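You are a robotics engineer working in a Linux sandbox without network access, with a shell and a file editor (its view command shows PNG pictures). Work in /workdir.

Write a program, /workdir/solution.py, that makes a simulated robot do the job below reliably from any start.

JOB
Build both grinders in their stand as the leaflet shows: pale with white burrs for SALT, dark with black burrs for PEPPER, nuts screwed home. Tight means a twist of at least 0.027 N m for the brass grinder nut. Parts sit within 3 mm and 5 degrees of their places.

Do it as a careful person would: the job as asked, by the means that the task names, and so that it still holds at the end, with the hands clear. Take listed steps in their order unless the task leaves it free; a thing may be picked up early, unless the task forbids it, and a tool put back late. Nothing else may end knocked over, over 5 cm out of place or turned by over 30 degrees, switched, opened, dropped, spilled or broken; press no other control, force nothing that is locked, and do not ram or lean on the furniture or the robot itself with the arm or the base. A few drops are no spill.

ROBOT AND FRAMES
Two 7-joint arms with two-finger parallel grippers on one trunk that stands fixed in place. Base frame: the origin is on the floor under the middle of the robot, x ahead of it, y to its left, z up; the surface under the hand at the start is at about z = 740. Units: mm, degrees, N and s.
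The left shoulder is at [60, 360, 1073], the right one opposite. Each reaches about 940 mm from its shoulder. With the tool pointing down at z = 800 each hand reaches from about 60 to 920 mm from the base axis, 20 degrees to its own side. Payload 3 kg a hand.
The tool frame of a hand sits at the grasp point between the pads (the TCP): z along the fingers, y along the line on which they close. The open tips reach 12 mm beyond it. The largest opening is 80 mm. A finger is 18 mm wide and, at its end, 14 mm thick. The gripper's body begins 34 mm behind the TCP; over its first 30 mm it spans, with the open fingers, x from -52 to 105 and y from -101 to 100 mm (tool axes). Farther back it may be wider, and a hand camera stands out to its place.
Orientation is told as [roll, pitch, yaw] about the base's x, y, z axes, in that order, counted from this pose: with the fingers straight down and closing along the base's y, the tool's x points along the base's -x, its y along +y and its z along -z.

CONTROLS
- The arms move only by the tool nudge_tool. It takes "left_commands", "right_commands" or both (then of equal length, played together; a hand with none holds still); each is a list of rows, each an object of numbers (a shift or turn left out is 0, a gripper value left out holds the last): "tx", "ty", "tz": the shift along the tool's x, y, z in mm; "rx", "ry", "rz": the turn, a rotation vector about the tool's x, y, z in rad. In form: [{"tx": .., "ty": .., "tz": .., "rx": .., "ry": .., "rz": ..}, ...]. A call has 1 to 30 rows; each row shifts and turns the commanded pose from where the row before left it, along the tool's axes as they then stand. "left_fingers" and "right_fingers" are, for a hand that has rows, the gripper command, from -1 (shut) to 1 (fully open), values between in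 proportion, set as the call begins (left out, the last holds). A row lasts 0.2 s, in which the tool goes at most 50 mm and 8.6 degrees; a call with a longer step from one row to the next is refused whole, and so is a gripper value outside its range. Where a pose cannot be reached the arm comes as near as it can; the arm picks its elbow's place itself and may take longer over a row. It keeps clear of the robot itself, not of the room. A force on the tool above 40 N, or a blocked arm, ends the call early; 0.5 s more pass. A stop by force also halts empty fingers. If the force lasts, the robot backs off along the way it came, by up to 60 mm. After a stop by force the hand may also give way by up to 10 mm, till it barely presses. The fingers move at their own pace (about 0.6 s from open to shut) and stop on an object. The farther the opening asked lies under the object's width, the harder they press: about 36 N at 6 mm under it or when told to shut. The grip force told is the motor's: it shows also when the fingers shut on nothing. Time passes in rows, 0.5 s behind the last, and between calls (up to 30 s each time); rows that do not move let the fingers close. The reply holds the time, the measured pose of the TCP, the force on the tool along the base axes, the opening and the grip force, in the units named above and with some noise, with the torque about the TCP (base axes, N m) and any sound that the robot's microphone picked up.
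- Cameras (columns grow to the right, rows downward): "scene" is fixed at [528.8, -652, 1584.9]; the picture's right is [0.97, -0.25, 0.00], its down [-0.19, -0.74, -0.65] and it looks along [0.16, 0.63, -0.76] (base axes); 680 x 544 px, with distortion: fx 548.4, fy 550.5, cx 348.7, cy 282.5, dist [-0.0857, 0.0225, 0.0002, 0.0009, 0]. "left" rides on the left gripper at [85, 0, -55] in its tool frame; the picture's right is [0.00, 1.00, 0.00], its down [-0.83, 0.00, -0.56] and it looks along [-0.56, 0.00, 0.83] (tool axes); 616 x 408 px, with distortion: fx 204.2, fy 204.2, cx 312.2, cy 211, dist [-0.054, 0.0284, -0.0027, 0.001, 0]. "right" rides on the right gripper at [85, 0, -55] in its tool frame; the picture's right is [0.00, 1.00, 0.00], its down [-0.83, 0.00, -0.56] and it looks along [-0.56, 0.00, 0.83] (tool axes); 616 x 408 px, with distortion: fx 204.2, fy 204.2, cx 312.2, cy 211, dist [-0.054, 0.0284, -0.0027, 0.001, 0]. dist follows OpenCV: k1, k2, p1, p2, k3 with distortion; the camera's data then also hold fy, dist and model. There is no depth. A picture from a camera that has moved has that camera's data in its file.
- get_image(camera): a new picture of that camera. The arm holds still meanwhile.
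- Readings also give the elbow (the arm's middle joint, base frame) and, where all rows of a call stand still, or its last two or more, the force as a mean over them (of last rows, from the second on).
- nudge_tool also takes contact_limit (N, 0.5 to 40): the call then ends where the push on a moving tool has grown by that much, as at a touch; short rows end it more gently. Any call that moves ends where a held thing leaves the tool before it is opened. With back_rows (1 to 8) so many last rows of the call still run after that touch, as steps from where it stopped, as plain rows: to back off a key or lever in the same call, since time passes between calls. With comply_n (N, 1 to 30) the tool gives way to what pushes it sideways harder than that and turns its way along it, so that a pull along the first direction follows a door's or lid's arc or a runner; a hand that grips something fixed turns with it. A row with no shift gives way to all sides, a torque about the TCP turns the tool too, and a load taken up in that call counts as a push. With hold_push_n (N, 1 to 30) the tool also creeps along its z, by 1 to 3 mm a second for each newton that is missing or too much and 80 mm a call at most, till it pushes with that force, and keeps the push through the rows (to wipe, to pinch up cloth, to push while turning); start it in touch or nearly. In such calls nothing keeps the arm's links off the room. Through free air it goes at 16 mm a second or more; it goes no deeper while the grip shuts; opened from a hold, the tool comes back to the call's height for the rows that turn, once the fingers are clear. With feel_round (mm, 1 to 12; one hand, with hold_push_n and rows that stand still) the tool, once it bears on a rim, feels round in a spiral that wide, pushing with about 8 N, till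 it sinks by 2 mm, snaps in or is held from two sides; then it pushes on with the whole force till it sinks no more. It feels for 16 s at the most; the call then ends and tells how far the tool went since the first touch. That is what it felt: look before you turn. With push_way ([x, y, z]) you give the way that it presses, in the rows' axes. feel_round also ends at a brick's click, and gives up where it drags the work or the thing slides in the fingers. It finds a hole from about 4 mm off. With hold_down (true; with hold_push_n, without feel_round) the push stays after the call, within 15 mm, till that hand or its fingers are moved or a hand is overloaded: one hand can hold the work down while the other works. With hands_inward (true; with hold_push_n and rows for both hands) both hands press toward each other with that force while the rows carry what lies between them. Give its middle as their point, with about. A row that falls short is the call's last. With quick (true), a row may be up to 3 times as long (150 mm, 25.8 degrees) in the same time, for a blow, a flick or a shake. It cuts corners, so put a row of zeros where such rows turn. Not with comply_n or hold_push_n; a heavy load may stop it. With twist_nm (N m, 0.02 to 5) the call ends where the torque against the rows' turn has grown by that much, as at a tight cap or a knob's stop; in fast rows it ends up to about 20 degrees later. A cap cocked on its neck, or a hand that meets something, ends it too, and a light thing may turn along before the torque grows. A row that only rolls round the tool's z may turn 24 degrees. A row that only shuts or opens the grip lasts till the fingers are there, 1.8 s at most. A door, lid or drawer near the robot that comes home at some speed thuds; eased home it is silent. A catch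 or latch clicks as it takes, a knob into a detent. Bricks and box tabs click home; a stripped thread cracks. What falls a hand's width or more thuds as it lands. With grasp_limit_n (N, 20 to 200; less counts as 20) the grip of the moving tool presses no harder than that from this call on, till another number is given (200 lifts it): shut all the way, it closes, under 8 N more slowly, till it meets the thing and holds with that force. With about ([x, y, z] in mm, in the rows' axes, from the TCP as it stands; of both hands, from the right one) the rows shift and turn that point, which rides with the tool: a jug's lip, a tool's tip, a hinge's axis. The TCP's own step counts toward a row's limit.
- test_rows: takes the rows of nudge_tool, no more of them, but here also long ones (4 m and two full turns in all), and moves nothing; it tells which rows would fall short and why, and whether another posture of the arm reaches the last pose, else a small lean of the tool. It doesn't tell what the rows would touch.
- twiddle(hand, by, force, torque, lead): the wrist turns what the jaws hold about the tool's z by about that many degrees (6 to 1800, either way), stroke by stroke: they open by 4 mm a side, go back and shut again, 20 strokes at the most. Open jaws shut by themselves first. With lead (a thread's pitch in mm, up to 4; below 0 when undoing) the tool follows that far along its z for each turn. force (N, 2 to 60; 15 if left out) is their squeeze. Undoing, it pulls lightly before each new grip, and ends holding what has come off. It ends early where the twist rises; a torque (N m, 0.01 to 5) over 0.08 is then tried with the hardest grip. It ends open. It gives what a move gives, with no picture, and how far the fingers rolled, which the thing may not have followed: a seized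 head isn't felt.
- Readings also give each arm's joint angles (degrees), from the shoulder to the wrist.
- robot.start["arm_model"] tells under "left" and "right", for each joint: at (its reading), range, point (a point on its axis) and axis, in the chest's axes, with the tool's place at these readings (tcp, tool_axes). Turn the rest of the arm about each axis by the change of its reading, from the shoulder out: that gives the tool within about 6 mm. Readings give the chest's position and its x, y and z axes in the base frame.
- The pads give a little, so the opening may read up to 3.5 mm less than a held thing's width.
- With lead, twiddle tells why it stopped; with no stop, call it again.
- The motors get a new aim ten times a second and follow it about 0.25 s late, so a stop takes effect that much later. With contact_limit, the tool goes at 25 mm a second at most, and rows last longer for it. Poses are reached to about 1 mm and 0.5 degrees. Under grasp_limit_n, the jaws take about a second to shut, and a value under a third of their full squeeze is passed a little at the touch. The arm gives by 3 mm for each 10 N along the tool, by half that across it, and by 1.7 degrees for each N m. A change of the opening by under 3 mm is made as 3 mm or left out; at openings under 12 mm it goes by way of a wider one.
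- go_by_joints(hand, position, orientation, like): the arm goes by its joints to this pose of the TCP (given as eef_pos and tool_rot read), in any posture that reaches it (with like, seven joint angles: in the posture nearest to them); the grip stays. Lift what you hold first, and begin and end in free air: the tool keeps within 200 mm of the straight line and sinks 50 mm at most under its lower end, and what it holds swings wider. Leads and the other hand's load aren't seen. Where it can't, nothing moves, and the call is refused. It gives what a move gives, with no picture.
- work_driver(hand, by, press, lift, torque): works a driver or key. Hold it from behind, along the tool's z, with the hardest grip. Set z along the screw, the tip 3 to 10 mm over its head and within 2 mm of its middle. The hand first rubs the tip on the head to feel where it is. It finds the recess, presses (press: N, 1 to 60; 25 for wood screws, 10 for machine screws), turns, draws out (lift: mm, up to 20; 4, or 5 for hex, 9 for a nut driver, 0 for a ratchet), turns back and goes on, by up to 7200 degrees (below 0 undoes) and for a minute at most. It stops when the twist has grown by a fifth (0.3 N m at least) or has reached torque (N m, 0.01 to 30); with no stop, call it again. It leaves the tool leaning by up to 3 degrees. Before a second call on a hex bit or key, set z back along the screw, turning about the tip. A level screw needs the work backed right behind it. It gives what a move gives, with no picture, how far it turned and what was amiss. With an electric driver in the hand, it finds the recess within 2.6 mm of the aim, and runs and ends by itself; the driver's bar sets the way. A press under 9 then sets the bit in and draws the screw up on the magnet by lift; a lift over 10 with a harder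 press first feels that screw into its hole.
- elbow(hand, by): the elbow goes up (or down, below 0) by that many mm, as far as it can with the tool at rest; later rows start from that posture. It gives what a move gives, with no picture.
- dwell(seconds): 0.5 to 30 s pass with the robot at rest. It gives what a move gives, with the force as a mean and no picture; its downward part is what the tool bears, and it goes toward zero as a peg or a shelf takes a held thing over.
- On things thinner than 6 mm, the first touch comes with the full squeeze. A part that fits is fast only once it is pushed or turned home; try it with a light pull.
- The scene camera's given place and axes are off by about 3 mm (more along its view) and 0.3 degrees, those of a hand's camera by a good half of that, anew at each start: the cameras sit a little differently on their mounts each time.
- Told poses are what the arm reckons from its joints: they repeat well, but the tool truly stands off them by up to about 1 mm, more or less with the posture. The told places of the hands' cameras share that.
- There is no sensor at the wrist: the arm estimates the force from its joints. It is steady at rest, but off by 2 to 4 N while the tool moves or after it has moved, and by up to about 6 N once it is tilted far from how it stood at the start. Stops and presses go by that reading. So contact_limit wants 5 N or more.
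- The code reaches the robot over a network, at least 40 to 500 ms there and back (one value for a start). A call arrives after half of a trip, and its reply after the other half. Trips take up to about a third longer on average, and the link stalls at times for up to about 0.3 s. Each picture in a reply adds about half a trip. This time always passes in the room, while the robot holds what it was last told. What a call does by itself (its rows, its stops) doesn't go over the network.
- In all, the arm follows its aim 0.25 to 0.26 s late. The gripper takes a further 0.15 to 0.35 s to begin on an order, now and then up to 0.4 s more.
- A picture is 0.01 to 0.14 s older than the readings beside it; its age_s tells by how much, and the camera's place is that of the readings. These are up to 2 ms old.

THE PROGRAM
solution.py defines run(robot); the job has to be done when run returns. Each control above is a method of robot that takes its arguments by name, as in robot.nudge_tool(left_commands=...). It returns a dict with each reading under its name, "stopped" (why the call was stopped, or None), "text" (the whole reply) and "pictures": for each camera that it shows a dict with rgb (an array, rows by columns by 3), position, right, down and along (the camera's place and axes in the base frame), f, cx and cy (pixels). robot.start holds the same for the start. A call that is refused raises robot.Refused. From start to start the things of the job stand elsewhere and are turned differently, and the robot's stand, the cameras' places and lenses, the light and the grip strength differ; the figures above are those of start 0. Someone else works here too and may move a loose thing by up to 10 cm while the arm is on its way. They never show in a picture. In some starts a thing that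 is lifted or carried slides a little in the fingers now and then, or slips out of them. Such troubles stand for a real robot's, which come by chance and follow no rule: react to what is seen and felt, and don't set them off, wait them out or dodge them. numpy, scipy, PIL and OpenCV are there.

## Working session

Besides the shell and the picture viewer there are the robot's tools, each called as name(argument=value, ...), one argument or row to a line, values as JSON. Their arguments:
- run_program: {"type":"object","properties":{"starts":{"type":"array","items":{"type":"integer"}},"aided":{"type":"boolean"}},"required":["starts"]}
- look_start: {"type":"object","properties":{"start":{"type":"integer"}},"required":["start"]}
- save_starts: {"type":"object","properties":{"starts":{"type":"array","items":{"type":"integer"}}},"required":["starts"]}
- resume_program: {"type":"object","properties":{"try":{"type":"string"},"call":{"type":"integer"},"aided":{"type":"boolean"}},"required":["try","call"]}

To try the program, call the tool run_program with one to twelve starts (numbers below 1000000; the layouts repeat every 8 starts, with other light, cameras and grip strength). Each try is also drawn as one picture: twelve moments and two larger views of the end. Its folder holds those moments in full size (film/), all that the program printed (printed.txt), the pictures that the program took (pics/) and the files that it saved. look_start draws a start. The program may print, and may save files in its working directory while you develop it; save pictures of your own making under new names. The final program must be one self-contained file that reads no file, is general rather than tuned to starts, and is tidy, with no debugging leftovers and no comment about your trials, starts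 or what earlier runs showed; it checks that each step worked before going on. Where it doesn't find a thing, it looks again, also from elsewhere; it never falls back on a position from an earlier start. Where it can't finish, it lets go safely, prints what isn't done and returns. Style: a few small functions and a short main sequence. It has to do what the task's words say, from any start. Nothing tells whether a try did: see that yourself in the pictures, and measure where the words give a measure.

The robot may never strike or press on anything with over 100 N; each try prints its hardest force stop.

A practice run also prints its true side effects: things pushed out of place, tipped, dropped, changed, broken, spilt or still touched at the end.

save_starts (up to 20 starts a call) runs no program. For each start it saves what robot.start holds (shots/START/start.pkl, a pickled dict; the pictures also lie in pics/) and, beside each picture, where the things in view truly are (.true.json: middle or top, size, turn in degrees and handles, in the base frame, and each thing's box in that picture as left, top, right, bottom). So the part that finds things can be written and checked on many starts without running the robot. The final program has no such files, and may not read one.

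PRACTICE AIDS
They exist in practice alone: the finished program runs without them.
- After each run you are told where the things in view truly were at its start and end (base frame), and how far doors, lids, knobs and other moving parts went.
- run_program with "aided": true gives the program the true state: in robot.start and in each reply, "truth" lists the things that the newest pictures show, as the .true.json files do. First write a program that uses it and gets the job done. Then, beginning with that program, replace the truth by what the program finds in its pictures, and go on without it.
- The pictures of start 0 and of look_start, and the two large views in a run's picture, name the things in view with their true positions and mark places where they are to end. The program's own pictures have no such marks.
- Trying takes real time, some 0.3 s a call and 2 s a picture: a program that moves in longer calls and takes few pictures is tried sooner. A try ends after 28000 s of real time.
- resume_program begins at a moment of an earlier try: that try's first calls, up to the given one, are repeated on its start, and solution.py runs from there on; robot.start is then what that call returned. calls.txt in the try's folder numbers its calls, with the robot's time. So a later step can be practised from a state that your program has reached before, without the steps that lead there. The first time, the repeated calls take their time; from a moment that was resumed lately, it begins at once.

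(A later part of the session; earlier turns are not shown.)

View /workdir/pics/a.png

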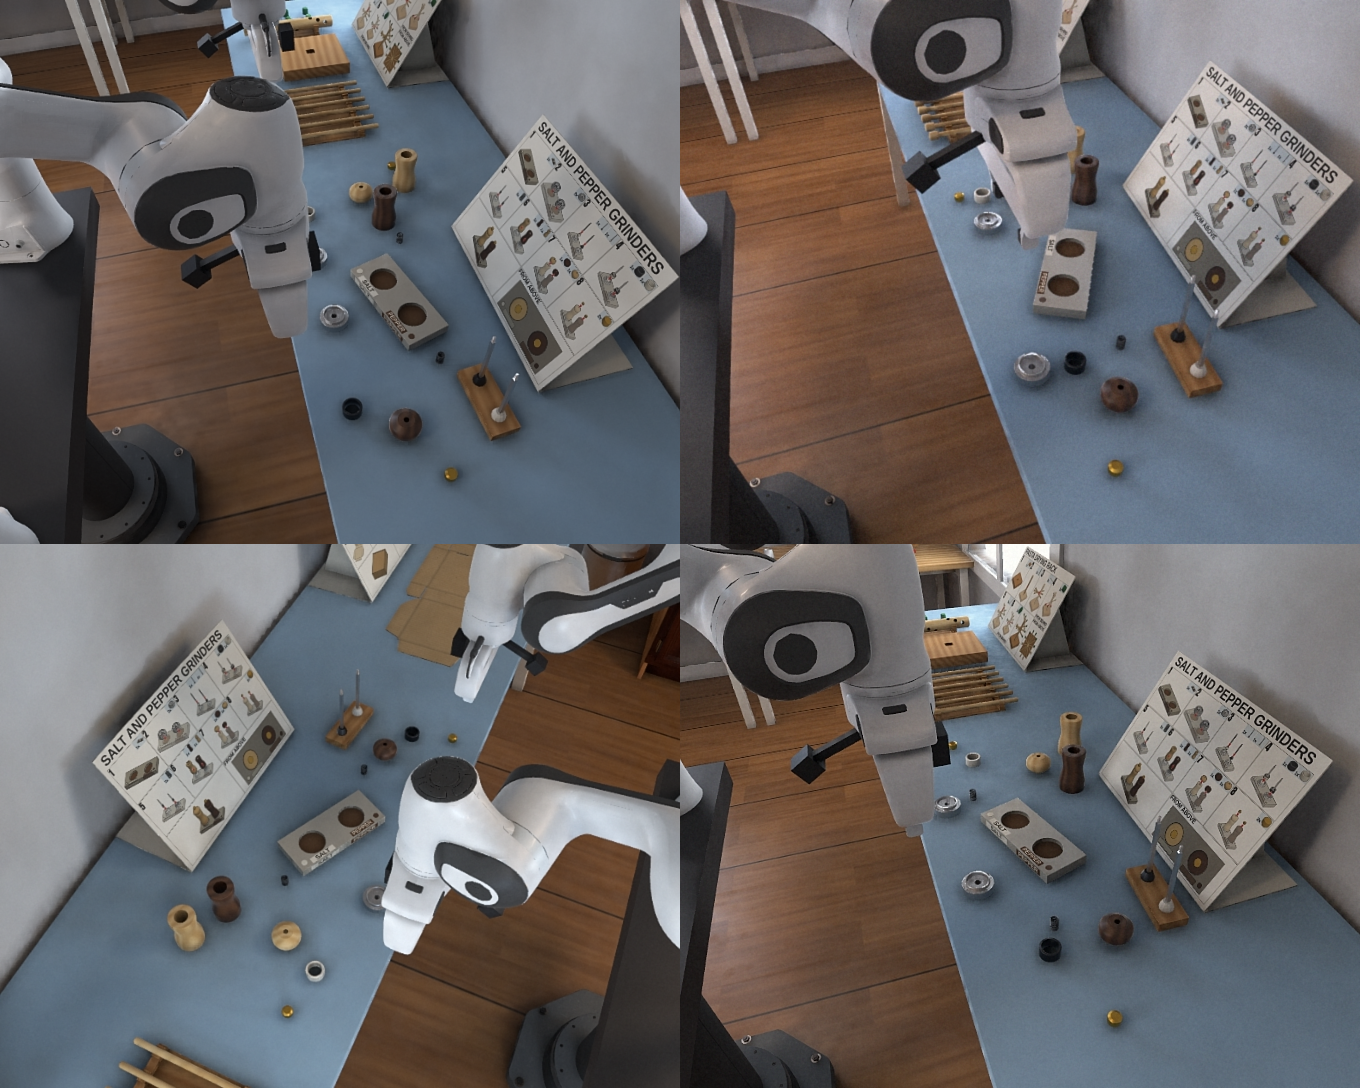

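View /workdir/pics/b.png

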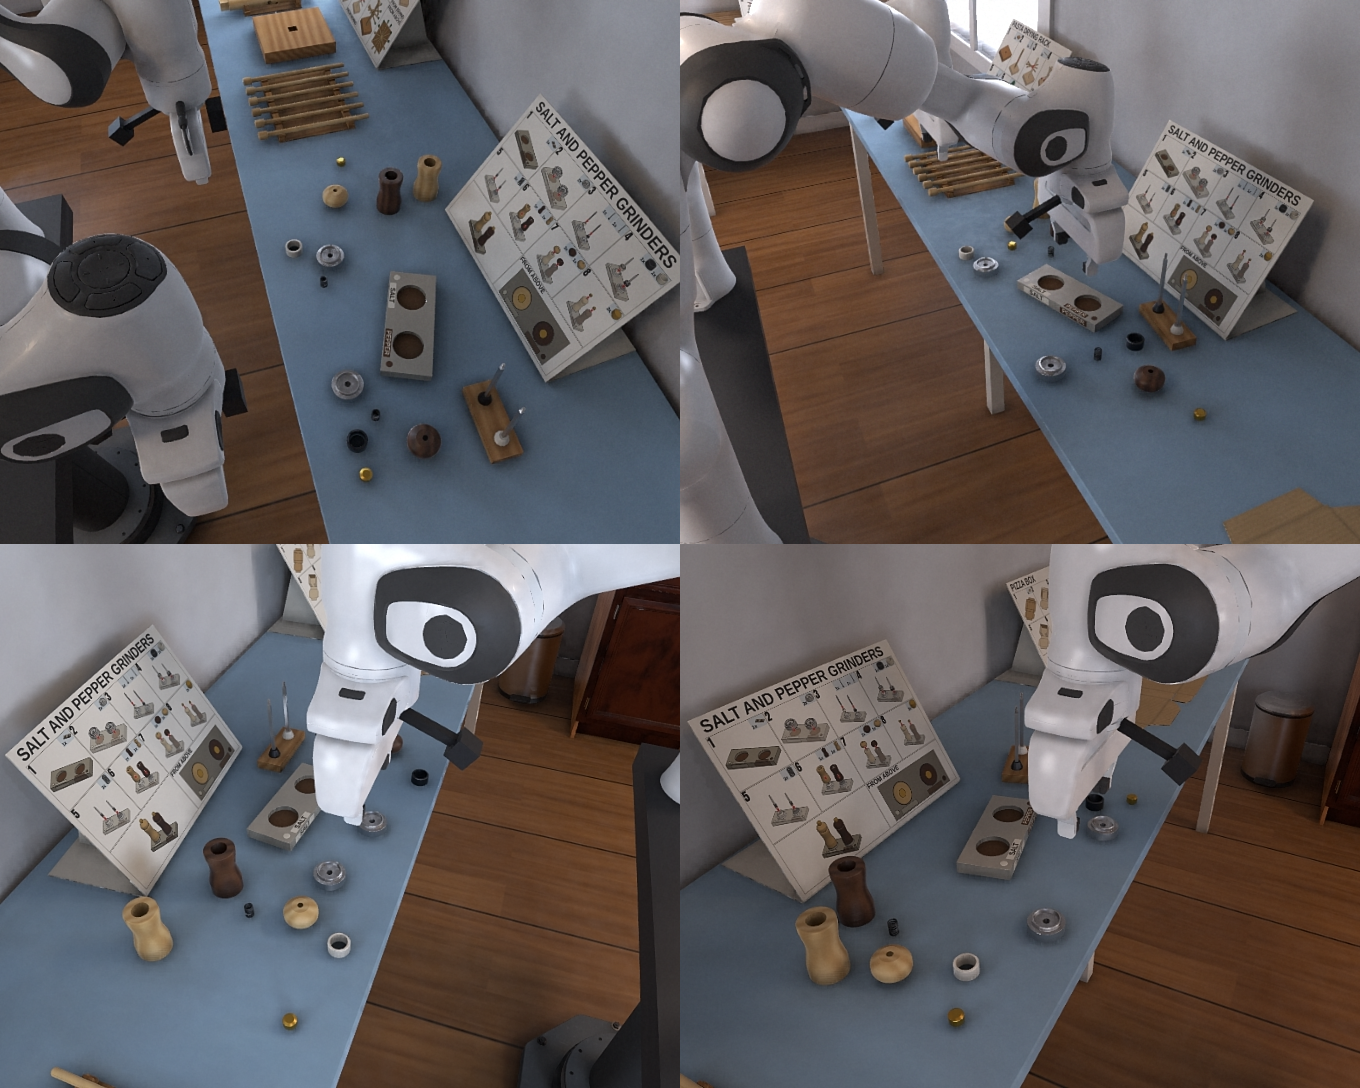

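View /workdir/pics/c.png

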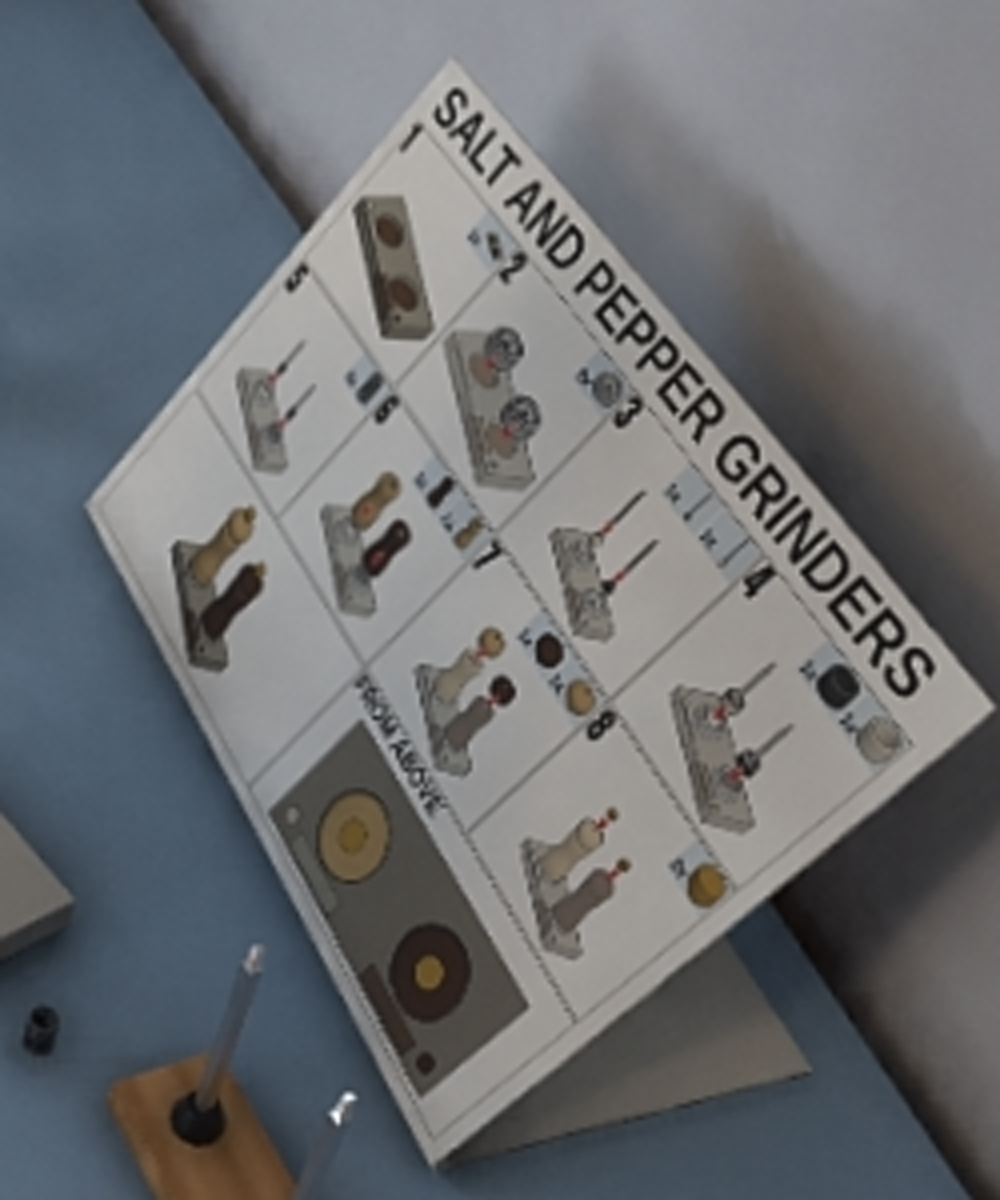

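```bash
mkdir -p /workdir/dev; cd /workdir; cat > dev/geo.py <<'EOF'
import numpy as np, cv2, json, pickle
from scipy.spatial.transform import Rotation as Rot
def K(p): return np.array([[p['f'],0,p['cx']],[0,p.get('fy',p['f']),p['cy']],[0,0,1.]])
def axes(p): return np.array([p['right'],p['down'],p['along']],float)
def project(p,X):
    X=np.asarray(X,float); sh=X.shape[:-1]
    c=(X.reshape(-1,3)-np.array(p['position']))@axes(p).T
    x,y=c[:,0]/c[:,2],c[:,1]/c[:,2]
    k1,k2,p1,p2,k3=p['dist']; r2=x*x+y*y; g=1+k1*r2+k2*r2*r2+k3*r2**3
    u=x*g+2*p1*x*y+p2*(r2+2*x*x); v=y*g+p1*(r2+2*y*y)+2*p2*x*y
    return np.stack([u*p['f']+p['cx'],v*p['fy']+p['cy']],-1).reshape(sh+(2,))
def ray(p,uv):
    uv=np.asarray(uv,float).reshape(-1,1,2)
    n=cv2.undistortPointsIter(uv,K(p),np.array(p['dist'],float),None,None,(3,50,1e-9)).reshape(-1,2)
    d=np.c_[n,np.ones(len(n))]@axes(p)
    return d/np.linalg.norm(d,axis=1)[:,None]
def onplane(p,uv,z):
    d=ray(p,uv); o=np.array(p['position'])
    return o+d*((z-o[2])/d[:,2])[:,None]
def tri(obs):
    A=np.zeros((3,3));b=np.zeros(3)
    for p,uv in obs:
        d=ray(p,uv)[0];M=np.eye(3)-np.outer(d,d);A+=M;b+=M@np.array(p['position'])
    return np.linalg.solve(A,b)
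def load(path):
    p=json.load(open(path+'.json')); p['rgb']=cv2.imread(path+'.png')[:,:,::-1].copy(); return p
EOF
python -c "
import sys; sys.path.insert(0,'dev')
from geo import *
S=[load(f'shots/{i}/pics/000_scene') for i in range(8)]
print(onplane(S[0],[(452,226),(540,391),(632,368)],740))
print(onplane(S[1],[(443,188),(541,326)],740))
print(onplane(S[2],[(192,325),(295,183)],740))
print(onplane(S[3],[(420,230),(526,366)],740))
print(onplane(S[6],[(150,352),(242,205)],740))
print(onplane(S[7],[(121,364),(280,236)],740))
print(tri([(S[0],(542,115)),(S[6],(5,206)),(S[7],(7,177))]))
print(tri([(S[0],(678,277)),(S[6],(153,81)),(S[7],(219,100))]))
print(onplane(S[0],[(293,340),(338,540)],740))
"

```

```text
[[ 973.08827163  143.14719469  740.        ]
 [ 970.96375768 -282.34304808  740.        ]
 [1157.70817104 -284.89688466  740.        ]]
[[ 979.49180186  219.80929694  740.        ]
 [ 955.31314326 -195.27301584  740.        ]]
[[ 996.72203641  178.53104541  740.        ]
 [ 977.12484696 -248.04330721  740.        ]]
[[ 965.70297682  164.1291845   740.        ]
 [ 965.94994638 -254.57750716  740.        ]]
[[ 951.15319765  228.01937216  740.        ]
 [ 990.01660365 -183.95692636  740.        ]]
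[[ 986.1297244   246.51170621  740.        ]
 [ 974.23281061 -186.87985866  740.        ]]
[1168.80170002  202.52557784  971.96038421]
[1168.00970855 -253.20448955  965.68790752]
[[ 574.09475841  -66.9543832   740.        ]
 [ 569.96244312 -431.07139136  740.        ]]
```

look_start(
  start=3,
)

```text
t: 0.0
left_eef_pos: [494.0, 236.8, 1084.2]
left_tool_rot: [0.0, 0.0, -0.1]
left_contact_force: [0.0, 0.0, 0.0]
left_moment: [0.0, 0.0, 0.0]
left_grip_width: 80.1
left_gripper_force: 0.1
left_joint angles: [5.9, -17.4, 9.3, 135.3, 3.2, 62.0, 13.2]
left_elbow: [42.0, 348.9, 1399.1]
right_eef_pos: [528.7, -211.3, 1038.5]
right_tool_rot: [0.0, 0.0, -0.1]
right_contact_force: [0.0, 0.0, 0.0]
right_moment: [0.0, 0.0, 0.0]
right_grip_width: 80.1
right_gripper_force: 0.0
right_joint angles: [11.7, -7.4, 5.8, 132.1, 0.9, 55.2, 17.0]
right_elbow: [98.0, -343.9, 1396.8]
chest position: [-0.1, 0.1, 1073.0]
chest axes: [[1.0, -0.0004, 0.0], [0.0004, 1.0, 0.0], [0.0, 0.0, 1.0]]
pictures: runs/002_start3/pics/000_scene.png, runs/002_start3/pics/000_right.png, runs/002_start3/pics/000_left.png
```

```bash
cd /workdir; cat > dev/base.py <<'EOF'
import numpy as np, cv2, json, pickle, os, time
from scipy.spatial.transform import Rotation as Rot
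R0=np.diag([-1.,1,-1])
def rot(rpy): return Rot.from_euler('xyz',rpy,degrees=True).as_matrix()@R0
class Bot:
    def __init__(s,robot):
        s.r=robot; s.last=robot.start
    def pose(s,h): return np.array(s.last[h+'_eef_pos'],float), rot(s.last[h+'_tool_rot'])
    def call(s,name,**kw):
        s.last=getattr(s.r,name)(**kw); return s.last
    def rows(s,h,p,R,step=45,turn=8,start=None):
        p0,Ra=start or s.pose(h)
        rv=Rot.from_matrix(Ra.T@R).as_rotvec()
        n=int(max(1,np.ceil(np.linalg.norm(p-p0)/step),np.ceil(np.degrees(np.linalg.norm(rv))/turn)))
        out=[]
        for i in range(n):
            Ri=Ra@Rot.from_rotvec(rv*i/n).as_matrix()
            d=Ri.T@(p-p0)/n
            out.append(dict(zip(('tx','ty','tz','rx','ry','rz'),map(float,[*d,*(rv/n)]))))
        return out
    def move(s,h,p,rpy=(0,0,0),step=45,turn=8,**kw):
        rows=s.rows(h,np.array(p,float),rot(rpy),step,turn)
        for i in range(0,len(rows),30):
            r=s.call('nudge_tool',**{h+'_commands':rows[i:i+30]},**kw)
        return r
    def show(s,h,tag=''):
        r=s.last
        print(tag,'t',r['t'],r[h+'_eef_pos'],r[h+'_tool_rot'],'F',r[h+'_contact_force'],'M',r[h+'_moment'],'w',r[h+'_grip_width'],r[h+'_gripper_force'],r['stopped'])
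EOF
cat dev/base.py > solution.py; cat >> solution.py <<'EOF'
def run(robot):
    b=Bot(robot)
    print(os.getcwd(), os.path.exists('/workdir/dev/base.py'))
    print([a for a in dir(robot) if not a.startswith('_')])
    print(robot.start['truth'])
    r=b.move('left',[600,350,1050]); print(r['text']); print(r.keys(), r['pictures'].keys())
    r=b.move('right',[900,-70,1000]); print(r['text'])
    r=robot.get_image(camera='right'); print(r['text']); print(r.keys())
    for y in (-70,-170,30):
        r=b.move('right',[930,y,950],(0,-15,0)); b.show('right')
        robot.get_image(camera='right')
    for y in (-70,-190,50):
        r=b.move('right',[930,y,870],(0,-15,0)); b.show('right')
        robot.get_image(camera='right')
    b.move('right',[800,-70,950])
    for p in ([646,-42,830],[632,-233,820],[707,-288,830],[752,-381,820],[809,-176,820],[774,-31,850],[830,-275,940]):
        b.move('right',[p[0],p[1],950]); b.move('right',p); b.show('right'); r=robot.get_image(camera='right'); b.move('right',[p[0],p[1],950])
    print(r['truth'])
    b.move('right',[600,-350,1050])
    for p in ([654,252,820],[784,278,860],[813,193,880],[895,302,880]):
        b.move('left',[p[0],p[1],950]); b.move('left',p); b.show('left'); robot.get_image(camera='left'); b.move('left',[p[0],p[1],950])
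EOF
```

```text
(no output)
```

run_program(
  starts=[0],
  aided=true,
)

```text
start 0: the program ran to its end; ended at 56 s after 61 calls; force stops 0; side effects: none; picture: runs/003_start0/film.png
truly, at the start (base frame, mm): grinder stand middle [774.0, -31.0, 751.0], turned -74.0 degrees; grinder foot middle [640.0, 118.0, 751.0], turned -84.0 degrees; white burr shaft middle [861.0, -310.0, 818.0], turned -86.0 degrees; white burr ring middle [654.0, 252.0, 749.0], turned -58.0 degrees; grinder spring middle [829.0, 127.0, 751.0], turned -107.0 degrees; pale grinder body middle [895.0, 302.0, 785.0], turned -94.0 degrees; pale grinder crown middle [784.0, 278.0, 759.0], turned -73.0 degrees; grinder foot middle [646.0, -42.0, 751.0], turned -58.0 degrees; black burr shaft middle [856.0, -240.0, 818.0], turned -86.0 degrees; black burr ring middle [632.0, -233.0, 749.0], turned -67.0 degrees; grinder spring middle [809.0, -176.0, 751.0], turned -97.0 degrees; dark grinder body middle [813.0, 193.0, 785.0], turned -80.0 degrees; dark grinder crown middle [707.0, -288.0, 759.0], turned -72.0 degrees; brass grinder nut middle [886.0, 370.0, 748.0], turned -130.0 degrees; brass grinder nut middle [752.0, -381.0, 748.0], turned -68.0 degrees; shaft block middle [858.0, -275.0, 749.0], turned -86.0 degrees
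truly, at the end (base frame, mm): grinder stand middle [774.0, -31.0, 751.0], turned -74.0 degrees; grinder foot middle [640.0, 118.0, 751.0], turned -84.0 degrees; white burr shaft middle [861.0, -310.0, 818.0], turned -86.0 degrees; white burr ring middle [654.0, 252.0, 749.0], turned -58.0 degrees; grinder spring middle [829.0, 127.0, 751.0], turned -107.0 degrees; pale grinder body middle [895.0, 302.0, 785.0], turned -94.0 degrees; pale grinder crown middle [784.0, 278.0, 759.0], turned -73.0 degrees; grinder foot middle [646.0, -42.0, 751.0], turned -58.0 degrees; black burr shaft middle [856.0, -240.0, 818.0], turned -86.0 degrees; black burr ring middle [632.0, -233.0, 749.0], turned -67.0 degrees; grinder spring middle [809.0, -176.0, 751.0], turned -97.0 degrees; dark grinder body middle [813.0, 193.0, 785.0], turned -80.0 degrees; dark grinder crown middle [707.0, -288.0, 759.0], turned -72.0 degrees; brass grinder nut middle [886.0, 370.0, 748.0], turned -130.0 degrees; brass grinder nut middle [752.0, -381.0, 748.0], turned -68.0 degrees; drying rack arm middle [761.0, 528.0, 760.0], turned -90.0 degrees
 0, 'foot_top_z': [740.0, 762.0]}, {'name': 'white burr shaft', 'centre': [861.0, -310.0, 818.0], 'size': [24.0, 24.0, 143.0], 'yaw': -86.0, 'tilt': 0, 'foot_top_z': [747.0, 890.0]}, {'name': 'white burr ring', 'centre': [654.0, 252.0, 749.0], 'size': [34.0, 34.0, 18.0], 'yaw': -58.0, 'tilt': 0, 'foot_top_z': [740.0, 758.0]}, {'name': 'grinder spring', 'centre': [829.0, 127.0, 751.0], 'size': [14.0, 14.0, 22.0], 'yaw': -107.0, 'tilt': 0, 'foot_top_z': [740.0, 762.0]}, {'name': 'pale grinder body', 'centre': [895.0, 302.0, 785.0], 'size': [54.0, 54.0, 90.0], 'yaw': -94.0, 'tilt': 0, 'foot_top_z': [740.0, 830.0]}, {'name': 'pale grinder crown', 'centre': [784.0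, 278.0, 759.0], 'size': [52.0, 52.0, 39.0], 'yaw': -73.0, 'tilt': 0, 'foot_top_z': [740.0, 779.0]}, {'name': 'grinder foot', 'centre': [646.0, -42.0, 751.0], 'size': [54.0, 54.0, 22.0], 'yaw': -58.0, 'tilt': 0, 'foot_top_z': [740.0, 762.0]}, {'name': 'black burr shaft', 'centre': [856.0, -240.0, 818.0], 'size': [24.0, 24.0, 143.0], 'yaw': -86.0, 'tilt': 0, 'foot_top_z': [747.0, 890.0]}, {'name': 'black burr ring', 'centre': [632.0, -233.0, 749.0], 'size': [34.0, 34.0, 18.0], 'yaw': -67.0, 'tilt': 0, 'foot_top_z': [740.0, 758.0]}, {'name': 'grinder spring', 'centre': [809.0, -176.0, 751.0], 'size': [14.0, 14.0, 22.0], 'yaw': -97.0, 'tilt': 0, 'foot_top_z': [740.0, 762.0]}, {'name': 'dark grinder body', 'centre': [813.0, 193.0, 785.0], 'size': [54.0, 54.0, 90.0], 'yaw': -80.0, 'tilt': 0, 'foot_top_z': [740.0, 830.0]}, {'name': 'dark grinder crown', 'centre': [707.0, -288.0, 759.0], 'size': [52.0, 52.0, 39.0], 'yaw': -72.0, 'tilt': 0, 'foot_top_z': [740.0, 779.0]}, {'name': 'brass grinder nut', 'centre': [886.0, 370.0, 748.0], 'size': [20.0, 20.0, 17.0], 'yaw': -130.0, 'tilt': 0, 'foot_top_z': [740.0, 757.0]}, {'name': 'brass grinder nut', 'centre': [752.0, -381.0, 748.0], 'size': [20.0, 20.0, 17.0], 'yaw': -68.0, 'tilt': 0, 'foot_top_z': [740.0, 757.0]}, {'name': 'shaft block', 'centre': [858.0, -275.0, 749.0], 'size': [130.0, 52.0, 18.0], 'yaw': -86.0, 'tilt': 0, 'foot_top_z': [740.0, 758.0]}]
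 t 45.4 [654.1, 251.9, 819.4] [0.0, 0.0, 0.0] F [0.1, 0.2, -0.1] M [-0.01, -0.02, 0.08] w 80.1 0.1 None
 t 49.0 [785.1, 278.2, 860.3] [0.0, 0.0, 0.0] F [0.7, 0.0, -0.9] M [0.0, 0.15, 0.04] w 80.1 0.0 None
 t 52.2 [813.5, 193.6, 881.3] [-0.1, -0.3, 0.0] F [-1.7, -1.3, 0.6] M [0.04, -0.22, 0.06] w 80.1 0.0 None
 t 55.3 [856.1, 254.2, 945.8] [-0.1, -0.1, 0.0] F [1.6, -0.8, -1.6] M [0.02, 0.12, 0.07] w 80.1 0.2 None
```

```bash
cd /workdir; ls runs/003_start0 runs/003_start0/pics | head -150 | tr '\n' ' '; cut -c1-900 runs/003_start0/printed.txt; head -20 runs/003_start0/calls.txt | cut -c1-250
```

```text
runs/003_start0: calls.txt film film.png pics printed.txt solution.py  runs/003_start0/pics: 000_left.json 000_left.png 000_right.json 000_right.png 000_scene.json 000_scene.png 003_right.json 003_right.png 005_right.json 005_right.png 008_right.json 008_right.png 010_right.json 010_right.png 012_right.json 012_right.png 014_right.json 014_right.png 016_right.json 016_right.png 021_right.json 021_right.png 026_right.json 026_right.png 030_right.json 030_right.png 035_right.json 035_right.png 040_right.json 040_right.png 045_right.json 045_right.png 050_right.json 050_right.png 056_left.json 056_left.png 060_left.json 060_left.png 065_left.json 065_left.png 069_left.json 069_left.png /workdir/runs/003_start0 True
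['Refused', 'start']
[{'name': 'grinder stand', 'centre': [774.0, -31.0, 751.0], 'size': [210.0, 88.0, 22.0], 'yaw': -74.0, 'tilt': 0, 'foot_top_z': [740.0, 762.0]}, {'name': 'grinder foot', 'centre': [640.0, 118.0, 751.0], 'size': [54.0, 54.0, 22.0], 'yaw': -84.0, 'tilt': 0, 'foot_top_z': [740.0, 762.0]}, {'name': 'white burr shaft', 'centre': [861.0, -310.0, 818.0], 'size': [24.0, 24.0, 143.0], 'yaw': -86.0, 'tilt': 0, 'foot_top_z': [747.0, 890.0]}, {'name': 'white burr ring', 'centre': [654.0, 252.0, 749.0], 'size': [34.0, 34.0, 18.0], 'yaw': -58.0, 'tilt': 0, 'foot_top_z': [740.0, 758.0]}, {'name': 'grinder spring', 'centre': [829.0, 127.0, 751.0], 'size': [14.0, 14.0, 22.0], 'yaw': -107.0, 'tilt': 0, 'foot_top_z': [740.0, 762.0]}, {'name': 'pale grinder body', 'centre': [895.0, 302.0, 785.0], 'size': [54.0, 54.0, 90.0], 'yaw': -94.0, 'tilt': 0, 'foot_top_z': [740.0, 830.0]}, {'name': 'pale grinder crown
t: 1.2
left_eef_pos: [599.9, 350.7, 1049.5]
left_tool_rot: [-0.1, 0.0, 0.0]
left_contact_force: [0.4, -1.2, -1.3]
left_moment: [0.12, 0.09, 0.07]
left_grip_width: 80.1
left_gripper_force: 0.0
left_joint angles: [3.0, 0.0, -2.1, 121.9, 0.2, 58.2, 0.8]
left_elbow: [142.1, 358.9, 1388.9]
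right_eef_pos: [545.1, -199.3, 1044.3]
right_tool_rot: [0.0, 0.0, 0.0]
right_contact_force: [-1.0, 1.4, -1.2]
right_moment: [0.0, -0.16, 0.03]
right_grip_width: 80.1
right_gripper_force: 0.0
right_joint angles: [13.2, -4.5, 5.1, 128.0, 0.5, 56.5, 18.0]
right_elbow: [113.9, -340.1, 1394.2]
left joints allow a turn about the tool's z of: [210.0, -110.0]
chest position: [-0.0, -0.1, 1073.2]
chest axes: [[1.0, 0.0, 0.0], [0.0, 1.0, 0.0002], [0.0, -0.0002, 1.0]]
dict_keys(['stopped', 'text', 't', 'left_eef_pos', 'left_tool_rot', 'left_contact_force', 'left_moment', 'left_grip_width', 'left_gripper_force', 'left_joint angles', 'left_elbow', 'right_eef_pos', 'right_tool_rot', 'right_contact_force', 'right_moment', 'right_grip_width', 'right_gripper_force', 'right_joint angles', 'right_elbow', "left joints allow a turn about the tool's z of", 'chest position', 'chest axes', 'truth', 'pictures']) dict_keys([])
t: 3.7
left_eef_pos: [599.9, 350.3, 1049.7]
left_tool_rot: [0.0, 0.0, 0.0]
left_contact_force: [0.7, -0.2, -1.5]
left_moment: [-0.01, 0.09, 0.09]
left_grip_width: 80.1
left_gripper_force: 0.1
left_joint angles: [3.1, -0.1, -2.1, 121.9, 0.0, 58.2, 1.0]
left_elbow: [142.1, 358.9, 1388.9]
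right_eef_pos: [809.7, -102.3, 1010.0]
right_tool_rot: [0.0, 0.0, 0.0]
right_contact_force: [-0.6, 2.0, -0.7]
right_moment: [-0.43, 0.13, 0.1]
right_grip_width: 80.1
right_gripper_force: 0.2
right_joint angles: [17.9, 64.1, 3.8, 26.3, -3.5, 89.7, 19.6]
right_elbow: [362.8, -256.1, 1137.1]
right hand out of reach, approached as far as the arm can: row 7 (row 7: the arm is stretched; short by 12.0 mm and 0.0 degrees)
right joints allow a turn about the tool's z of: [100.0, -230.0]
chest position: [0.1, 0.1, 1073.2]
chest axes: [[1.0, 0.0, -0.0001], [0.0, 1.0, 0.0], [0.0001, 0.0, 1.0]]
taken
dict_keys(['stopped', 'text', 'taken', 'truth', 'pictures'])
 t 4.6 [810.5, -102.4, 1008.9] [0.0, -0.1, 0.0] F [-0.6, 1.1, 0.4] M [-0.33, 0.17, 0.12] w 80.1 0.0 None
 t 5.5 [818.8, -107.7, 1004.4] [0.1, -1.6, 0.0] F [-1.0, 0.0, -0.1] M [0.02, -0.11, 0.07] w 80.1 0.1 None
 t 6.4 [820.0, -106.2, 1002.9] [0.2, -1.8, 0.0] F [-1.5, 1.0, -0.3] M [-0.17, -0.18, 0.15] w 80.1 0.0 None
 t 7.4 [821.8, -105.8, 999.8] [0.1, -2.4, 0.0] F [-1.0, 0.7, 0.8] M [-0.16, 0.1, 0.17] w 80.1 0.0 None
 t 8.5 [846.8, -127.4, 966.8] [0.0, -5.5, 0.1] F [-0.8, 1.4, 0.3] M [-0.37, -0.01, -0.02] w 80.1 0.0 None
 t 9.4 [846.2, -125.8, 965.2] [0.1, -5.8, 0.1] F [-0.6, 2.3, 0.4] M [-0.33, -0.02, 0.12] w 80.1 0.0 None
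 t 13.5 [645.3, -41.1, 831.4] [0.1, 0.2, -0.1] F [-1.3, 1.3, 0.9] M [-0.3, 0.09, 0.03] w 80.1 0.0 None
 t 17.5 [632.3, -233.6, 820.7] [0.0, -0.1, -0.1] F [-1.6, 1.0, 0.7] M [-0.32, 0.0, 0.0] w 80.1 0.0 None
 t 21.1 [707.3, -289.1, 830.4] [0.0, 0.0, -0.1] F [-0.9, 1.6, 1.0] M [-0.36, -0.03, -0.09] w 80.1 0.2 None
 t 24.9 [752.2, -381.0, 819.7] [-0.1, -0.1, -0.1] F [-1.2, 2.2, -0.5] M [-0.33, 0.0, 0.1] w 80.1 0.0 None
 t 30.6 [809.0, -174.8, 819.7] [0.0, 0.1, -0.1] F [-1.9, 1.5, 0.3] M [-0.24, -0.12, 0.23] w 80.1 0.1 None
 t 36.0 [774.2, -30.6, 851.2] [0.0, -0.1, 0.0] F [-0.9, 0.6, -0.4] M [-0.21, -0.2, 0.02] w 80.1 0.1 None
 t 40.0 [830.5, -275.2, 939.8] [0.0, -0.1, 0.1] F [-0.1, 1.4, 0.5] M [-0.39, 0.04, 0.01] w 80.1 0.0 None
[{'name': 'grinder stand', 'centre': [774.0, -31.0, 751.0], 'size': [210.0, 88.0, 22.0], 'yaw': -74.0, 'tilt': 0, 'foot_top_z': [740.0, 762.0]}, {'name': 'grinder foot', 'centre': [640.0, 118.0, 751.0], 'size': [54.0, 54.0, 22.0], 'yaw': -84.0, 'tilt': 0, 'foot_top_z': [740.0, 762.0]}, {'name': 'white burr shaft', 'centre': [861.0, -310.0, 818.0], 'size': [24.0, 24.0, 143.0], 'yaw': -86.0, 'tilt': 0, 'foot_top_z': [747.0, 890.0]}, {'name': 'white burr ring', 'centre': [654.0, 252.0, 749.0], 'size': [34.0, 34.0, 18.0], 'yaw': -58.0, 'tilt': 0, 'foot_top_z': [740.0, 758.0]}, {'name': 'grinder spring', 'centre': [829.0, 127.0, 751.0], 'size': [14.0, 14.0, 22.0], 'yaw': -107.0, 'tilt': 0, 'foot_top_z': [740.0, 762.0]}, {'name': 'pale grinder body', 'centre': [895.0, 302.0, 785.0], 'size': [54.0, 54.0, 90.0], 'yaw': -94.0, 'tilt': 0, 'foot_top_z': [740.0, 830.0]}, {'name': 'pale grinder crown
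 t 45.4 [654.1, 251.9, 819.4] [0.0, 0.0, 0.0] F [0.1, 0.2, -0.1] M [-0.01, -0.02, 0.08] w 80.1 0.1 None
 t 49.0 [785.1, 278.2, 860.3] [0.0, 0.0, 0.0] F [0.7, 0.0, -0.9] M [0.0, 0.15, 0.04] w 80.1 0.0 None
 t 52.2 [813.5, 193.6, 881.3] [-0.1, -0.3, 0.0] F [-1.7, -1.3, 0.6] M [0.04, -0.22, 0.06] w 80.1 0.0 None
 t 55.3 [856.1, 254.2, 945.8] [-0.1, -0.1, 0.0] F [1.6, -0.8, -1.6] M [0.02, 0.12, 0.07] w 80.1 0.2 None
1 1.2 s nudge_tool
2 3.7 s nudge_tool
3 3.8 s get_image
4 4.6 s nudge_tool
5 4.7 s get_image
6 5.5 s nudge_tool
7 5.6 s get_image
8 6.4 s nudge_tool
9 6.5 s get_image
10 7.4 s nudge_tool
11 7.5 s get_image
12 8.5 s nudge_tool
13 8.6 s get_image
14 9.4 s nudge_tool
15 9.5 s get_image
16 10.8 s nudge_tool
17 12.3 s nudge_tool
18 13.5 s nudge_tool
19 13.5 s get_image
20 14.8 s nudge_tool
```

```bash
cd /workdir; cat > dev/mont.py <<'EOF'
import cv2,numpy as np,sys
def mont(ims,cols,out='/workdir/pics/m.png',labels=None):
    h=max(i.shape[0] for i in ims);w=max(i.shape[1] for i in ims)
    rows=(len(ims)+cols-1)//cols
    M=np.zeros((rows*h,cols*w,3),np.uint8)
    for k,i in enumerate(ims):
        if i.ndim==2: i=cv2.cvtColor(i,cv2.COLOR_GRAY2BGR)
        i=np.ascontiguousarray(i)
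        if labels: cv2.putText(i,str(labels[k]),(3,14),0,0.45,(0,255,255),1)
        M[k//cols*h:k//cols*h+i.shape[0],k%cols*w:k%cols*w+i.shape[1]]=i
    cv2.imwrite(out,M)
if __name__=='__main__':
    import os
    cols=int(sys.argv[1]); out=sys.argv[2]
    mont([cv2.imread(f) for f in sys.argv[3:]],cols,out,[os.path.basename(f) for f in sys.argv[3:]])
EOF
P=runs/003_start0/pics; python dev/mont.py 2 pics/a.png $P/016_right.png $P/021_right.png $P/026_right.png $P/030_right.png $P/035_right.png $P/040_right.png;  python dev/mont.py 2 pics/b.png $P/045_right.png $P/050_right.png $P/056_left.png $P/060_left.png $P/065_left.png $P/069_left.png
```

```text
(no output)
```

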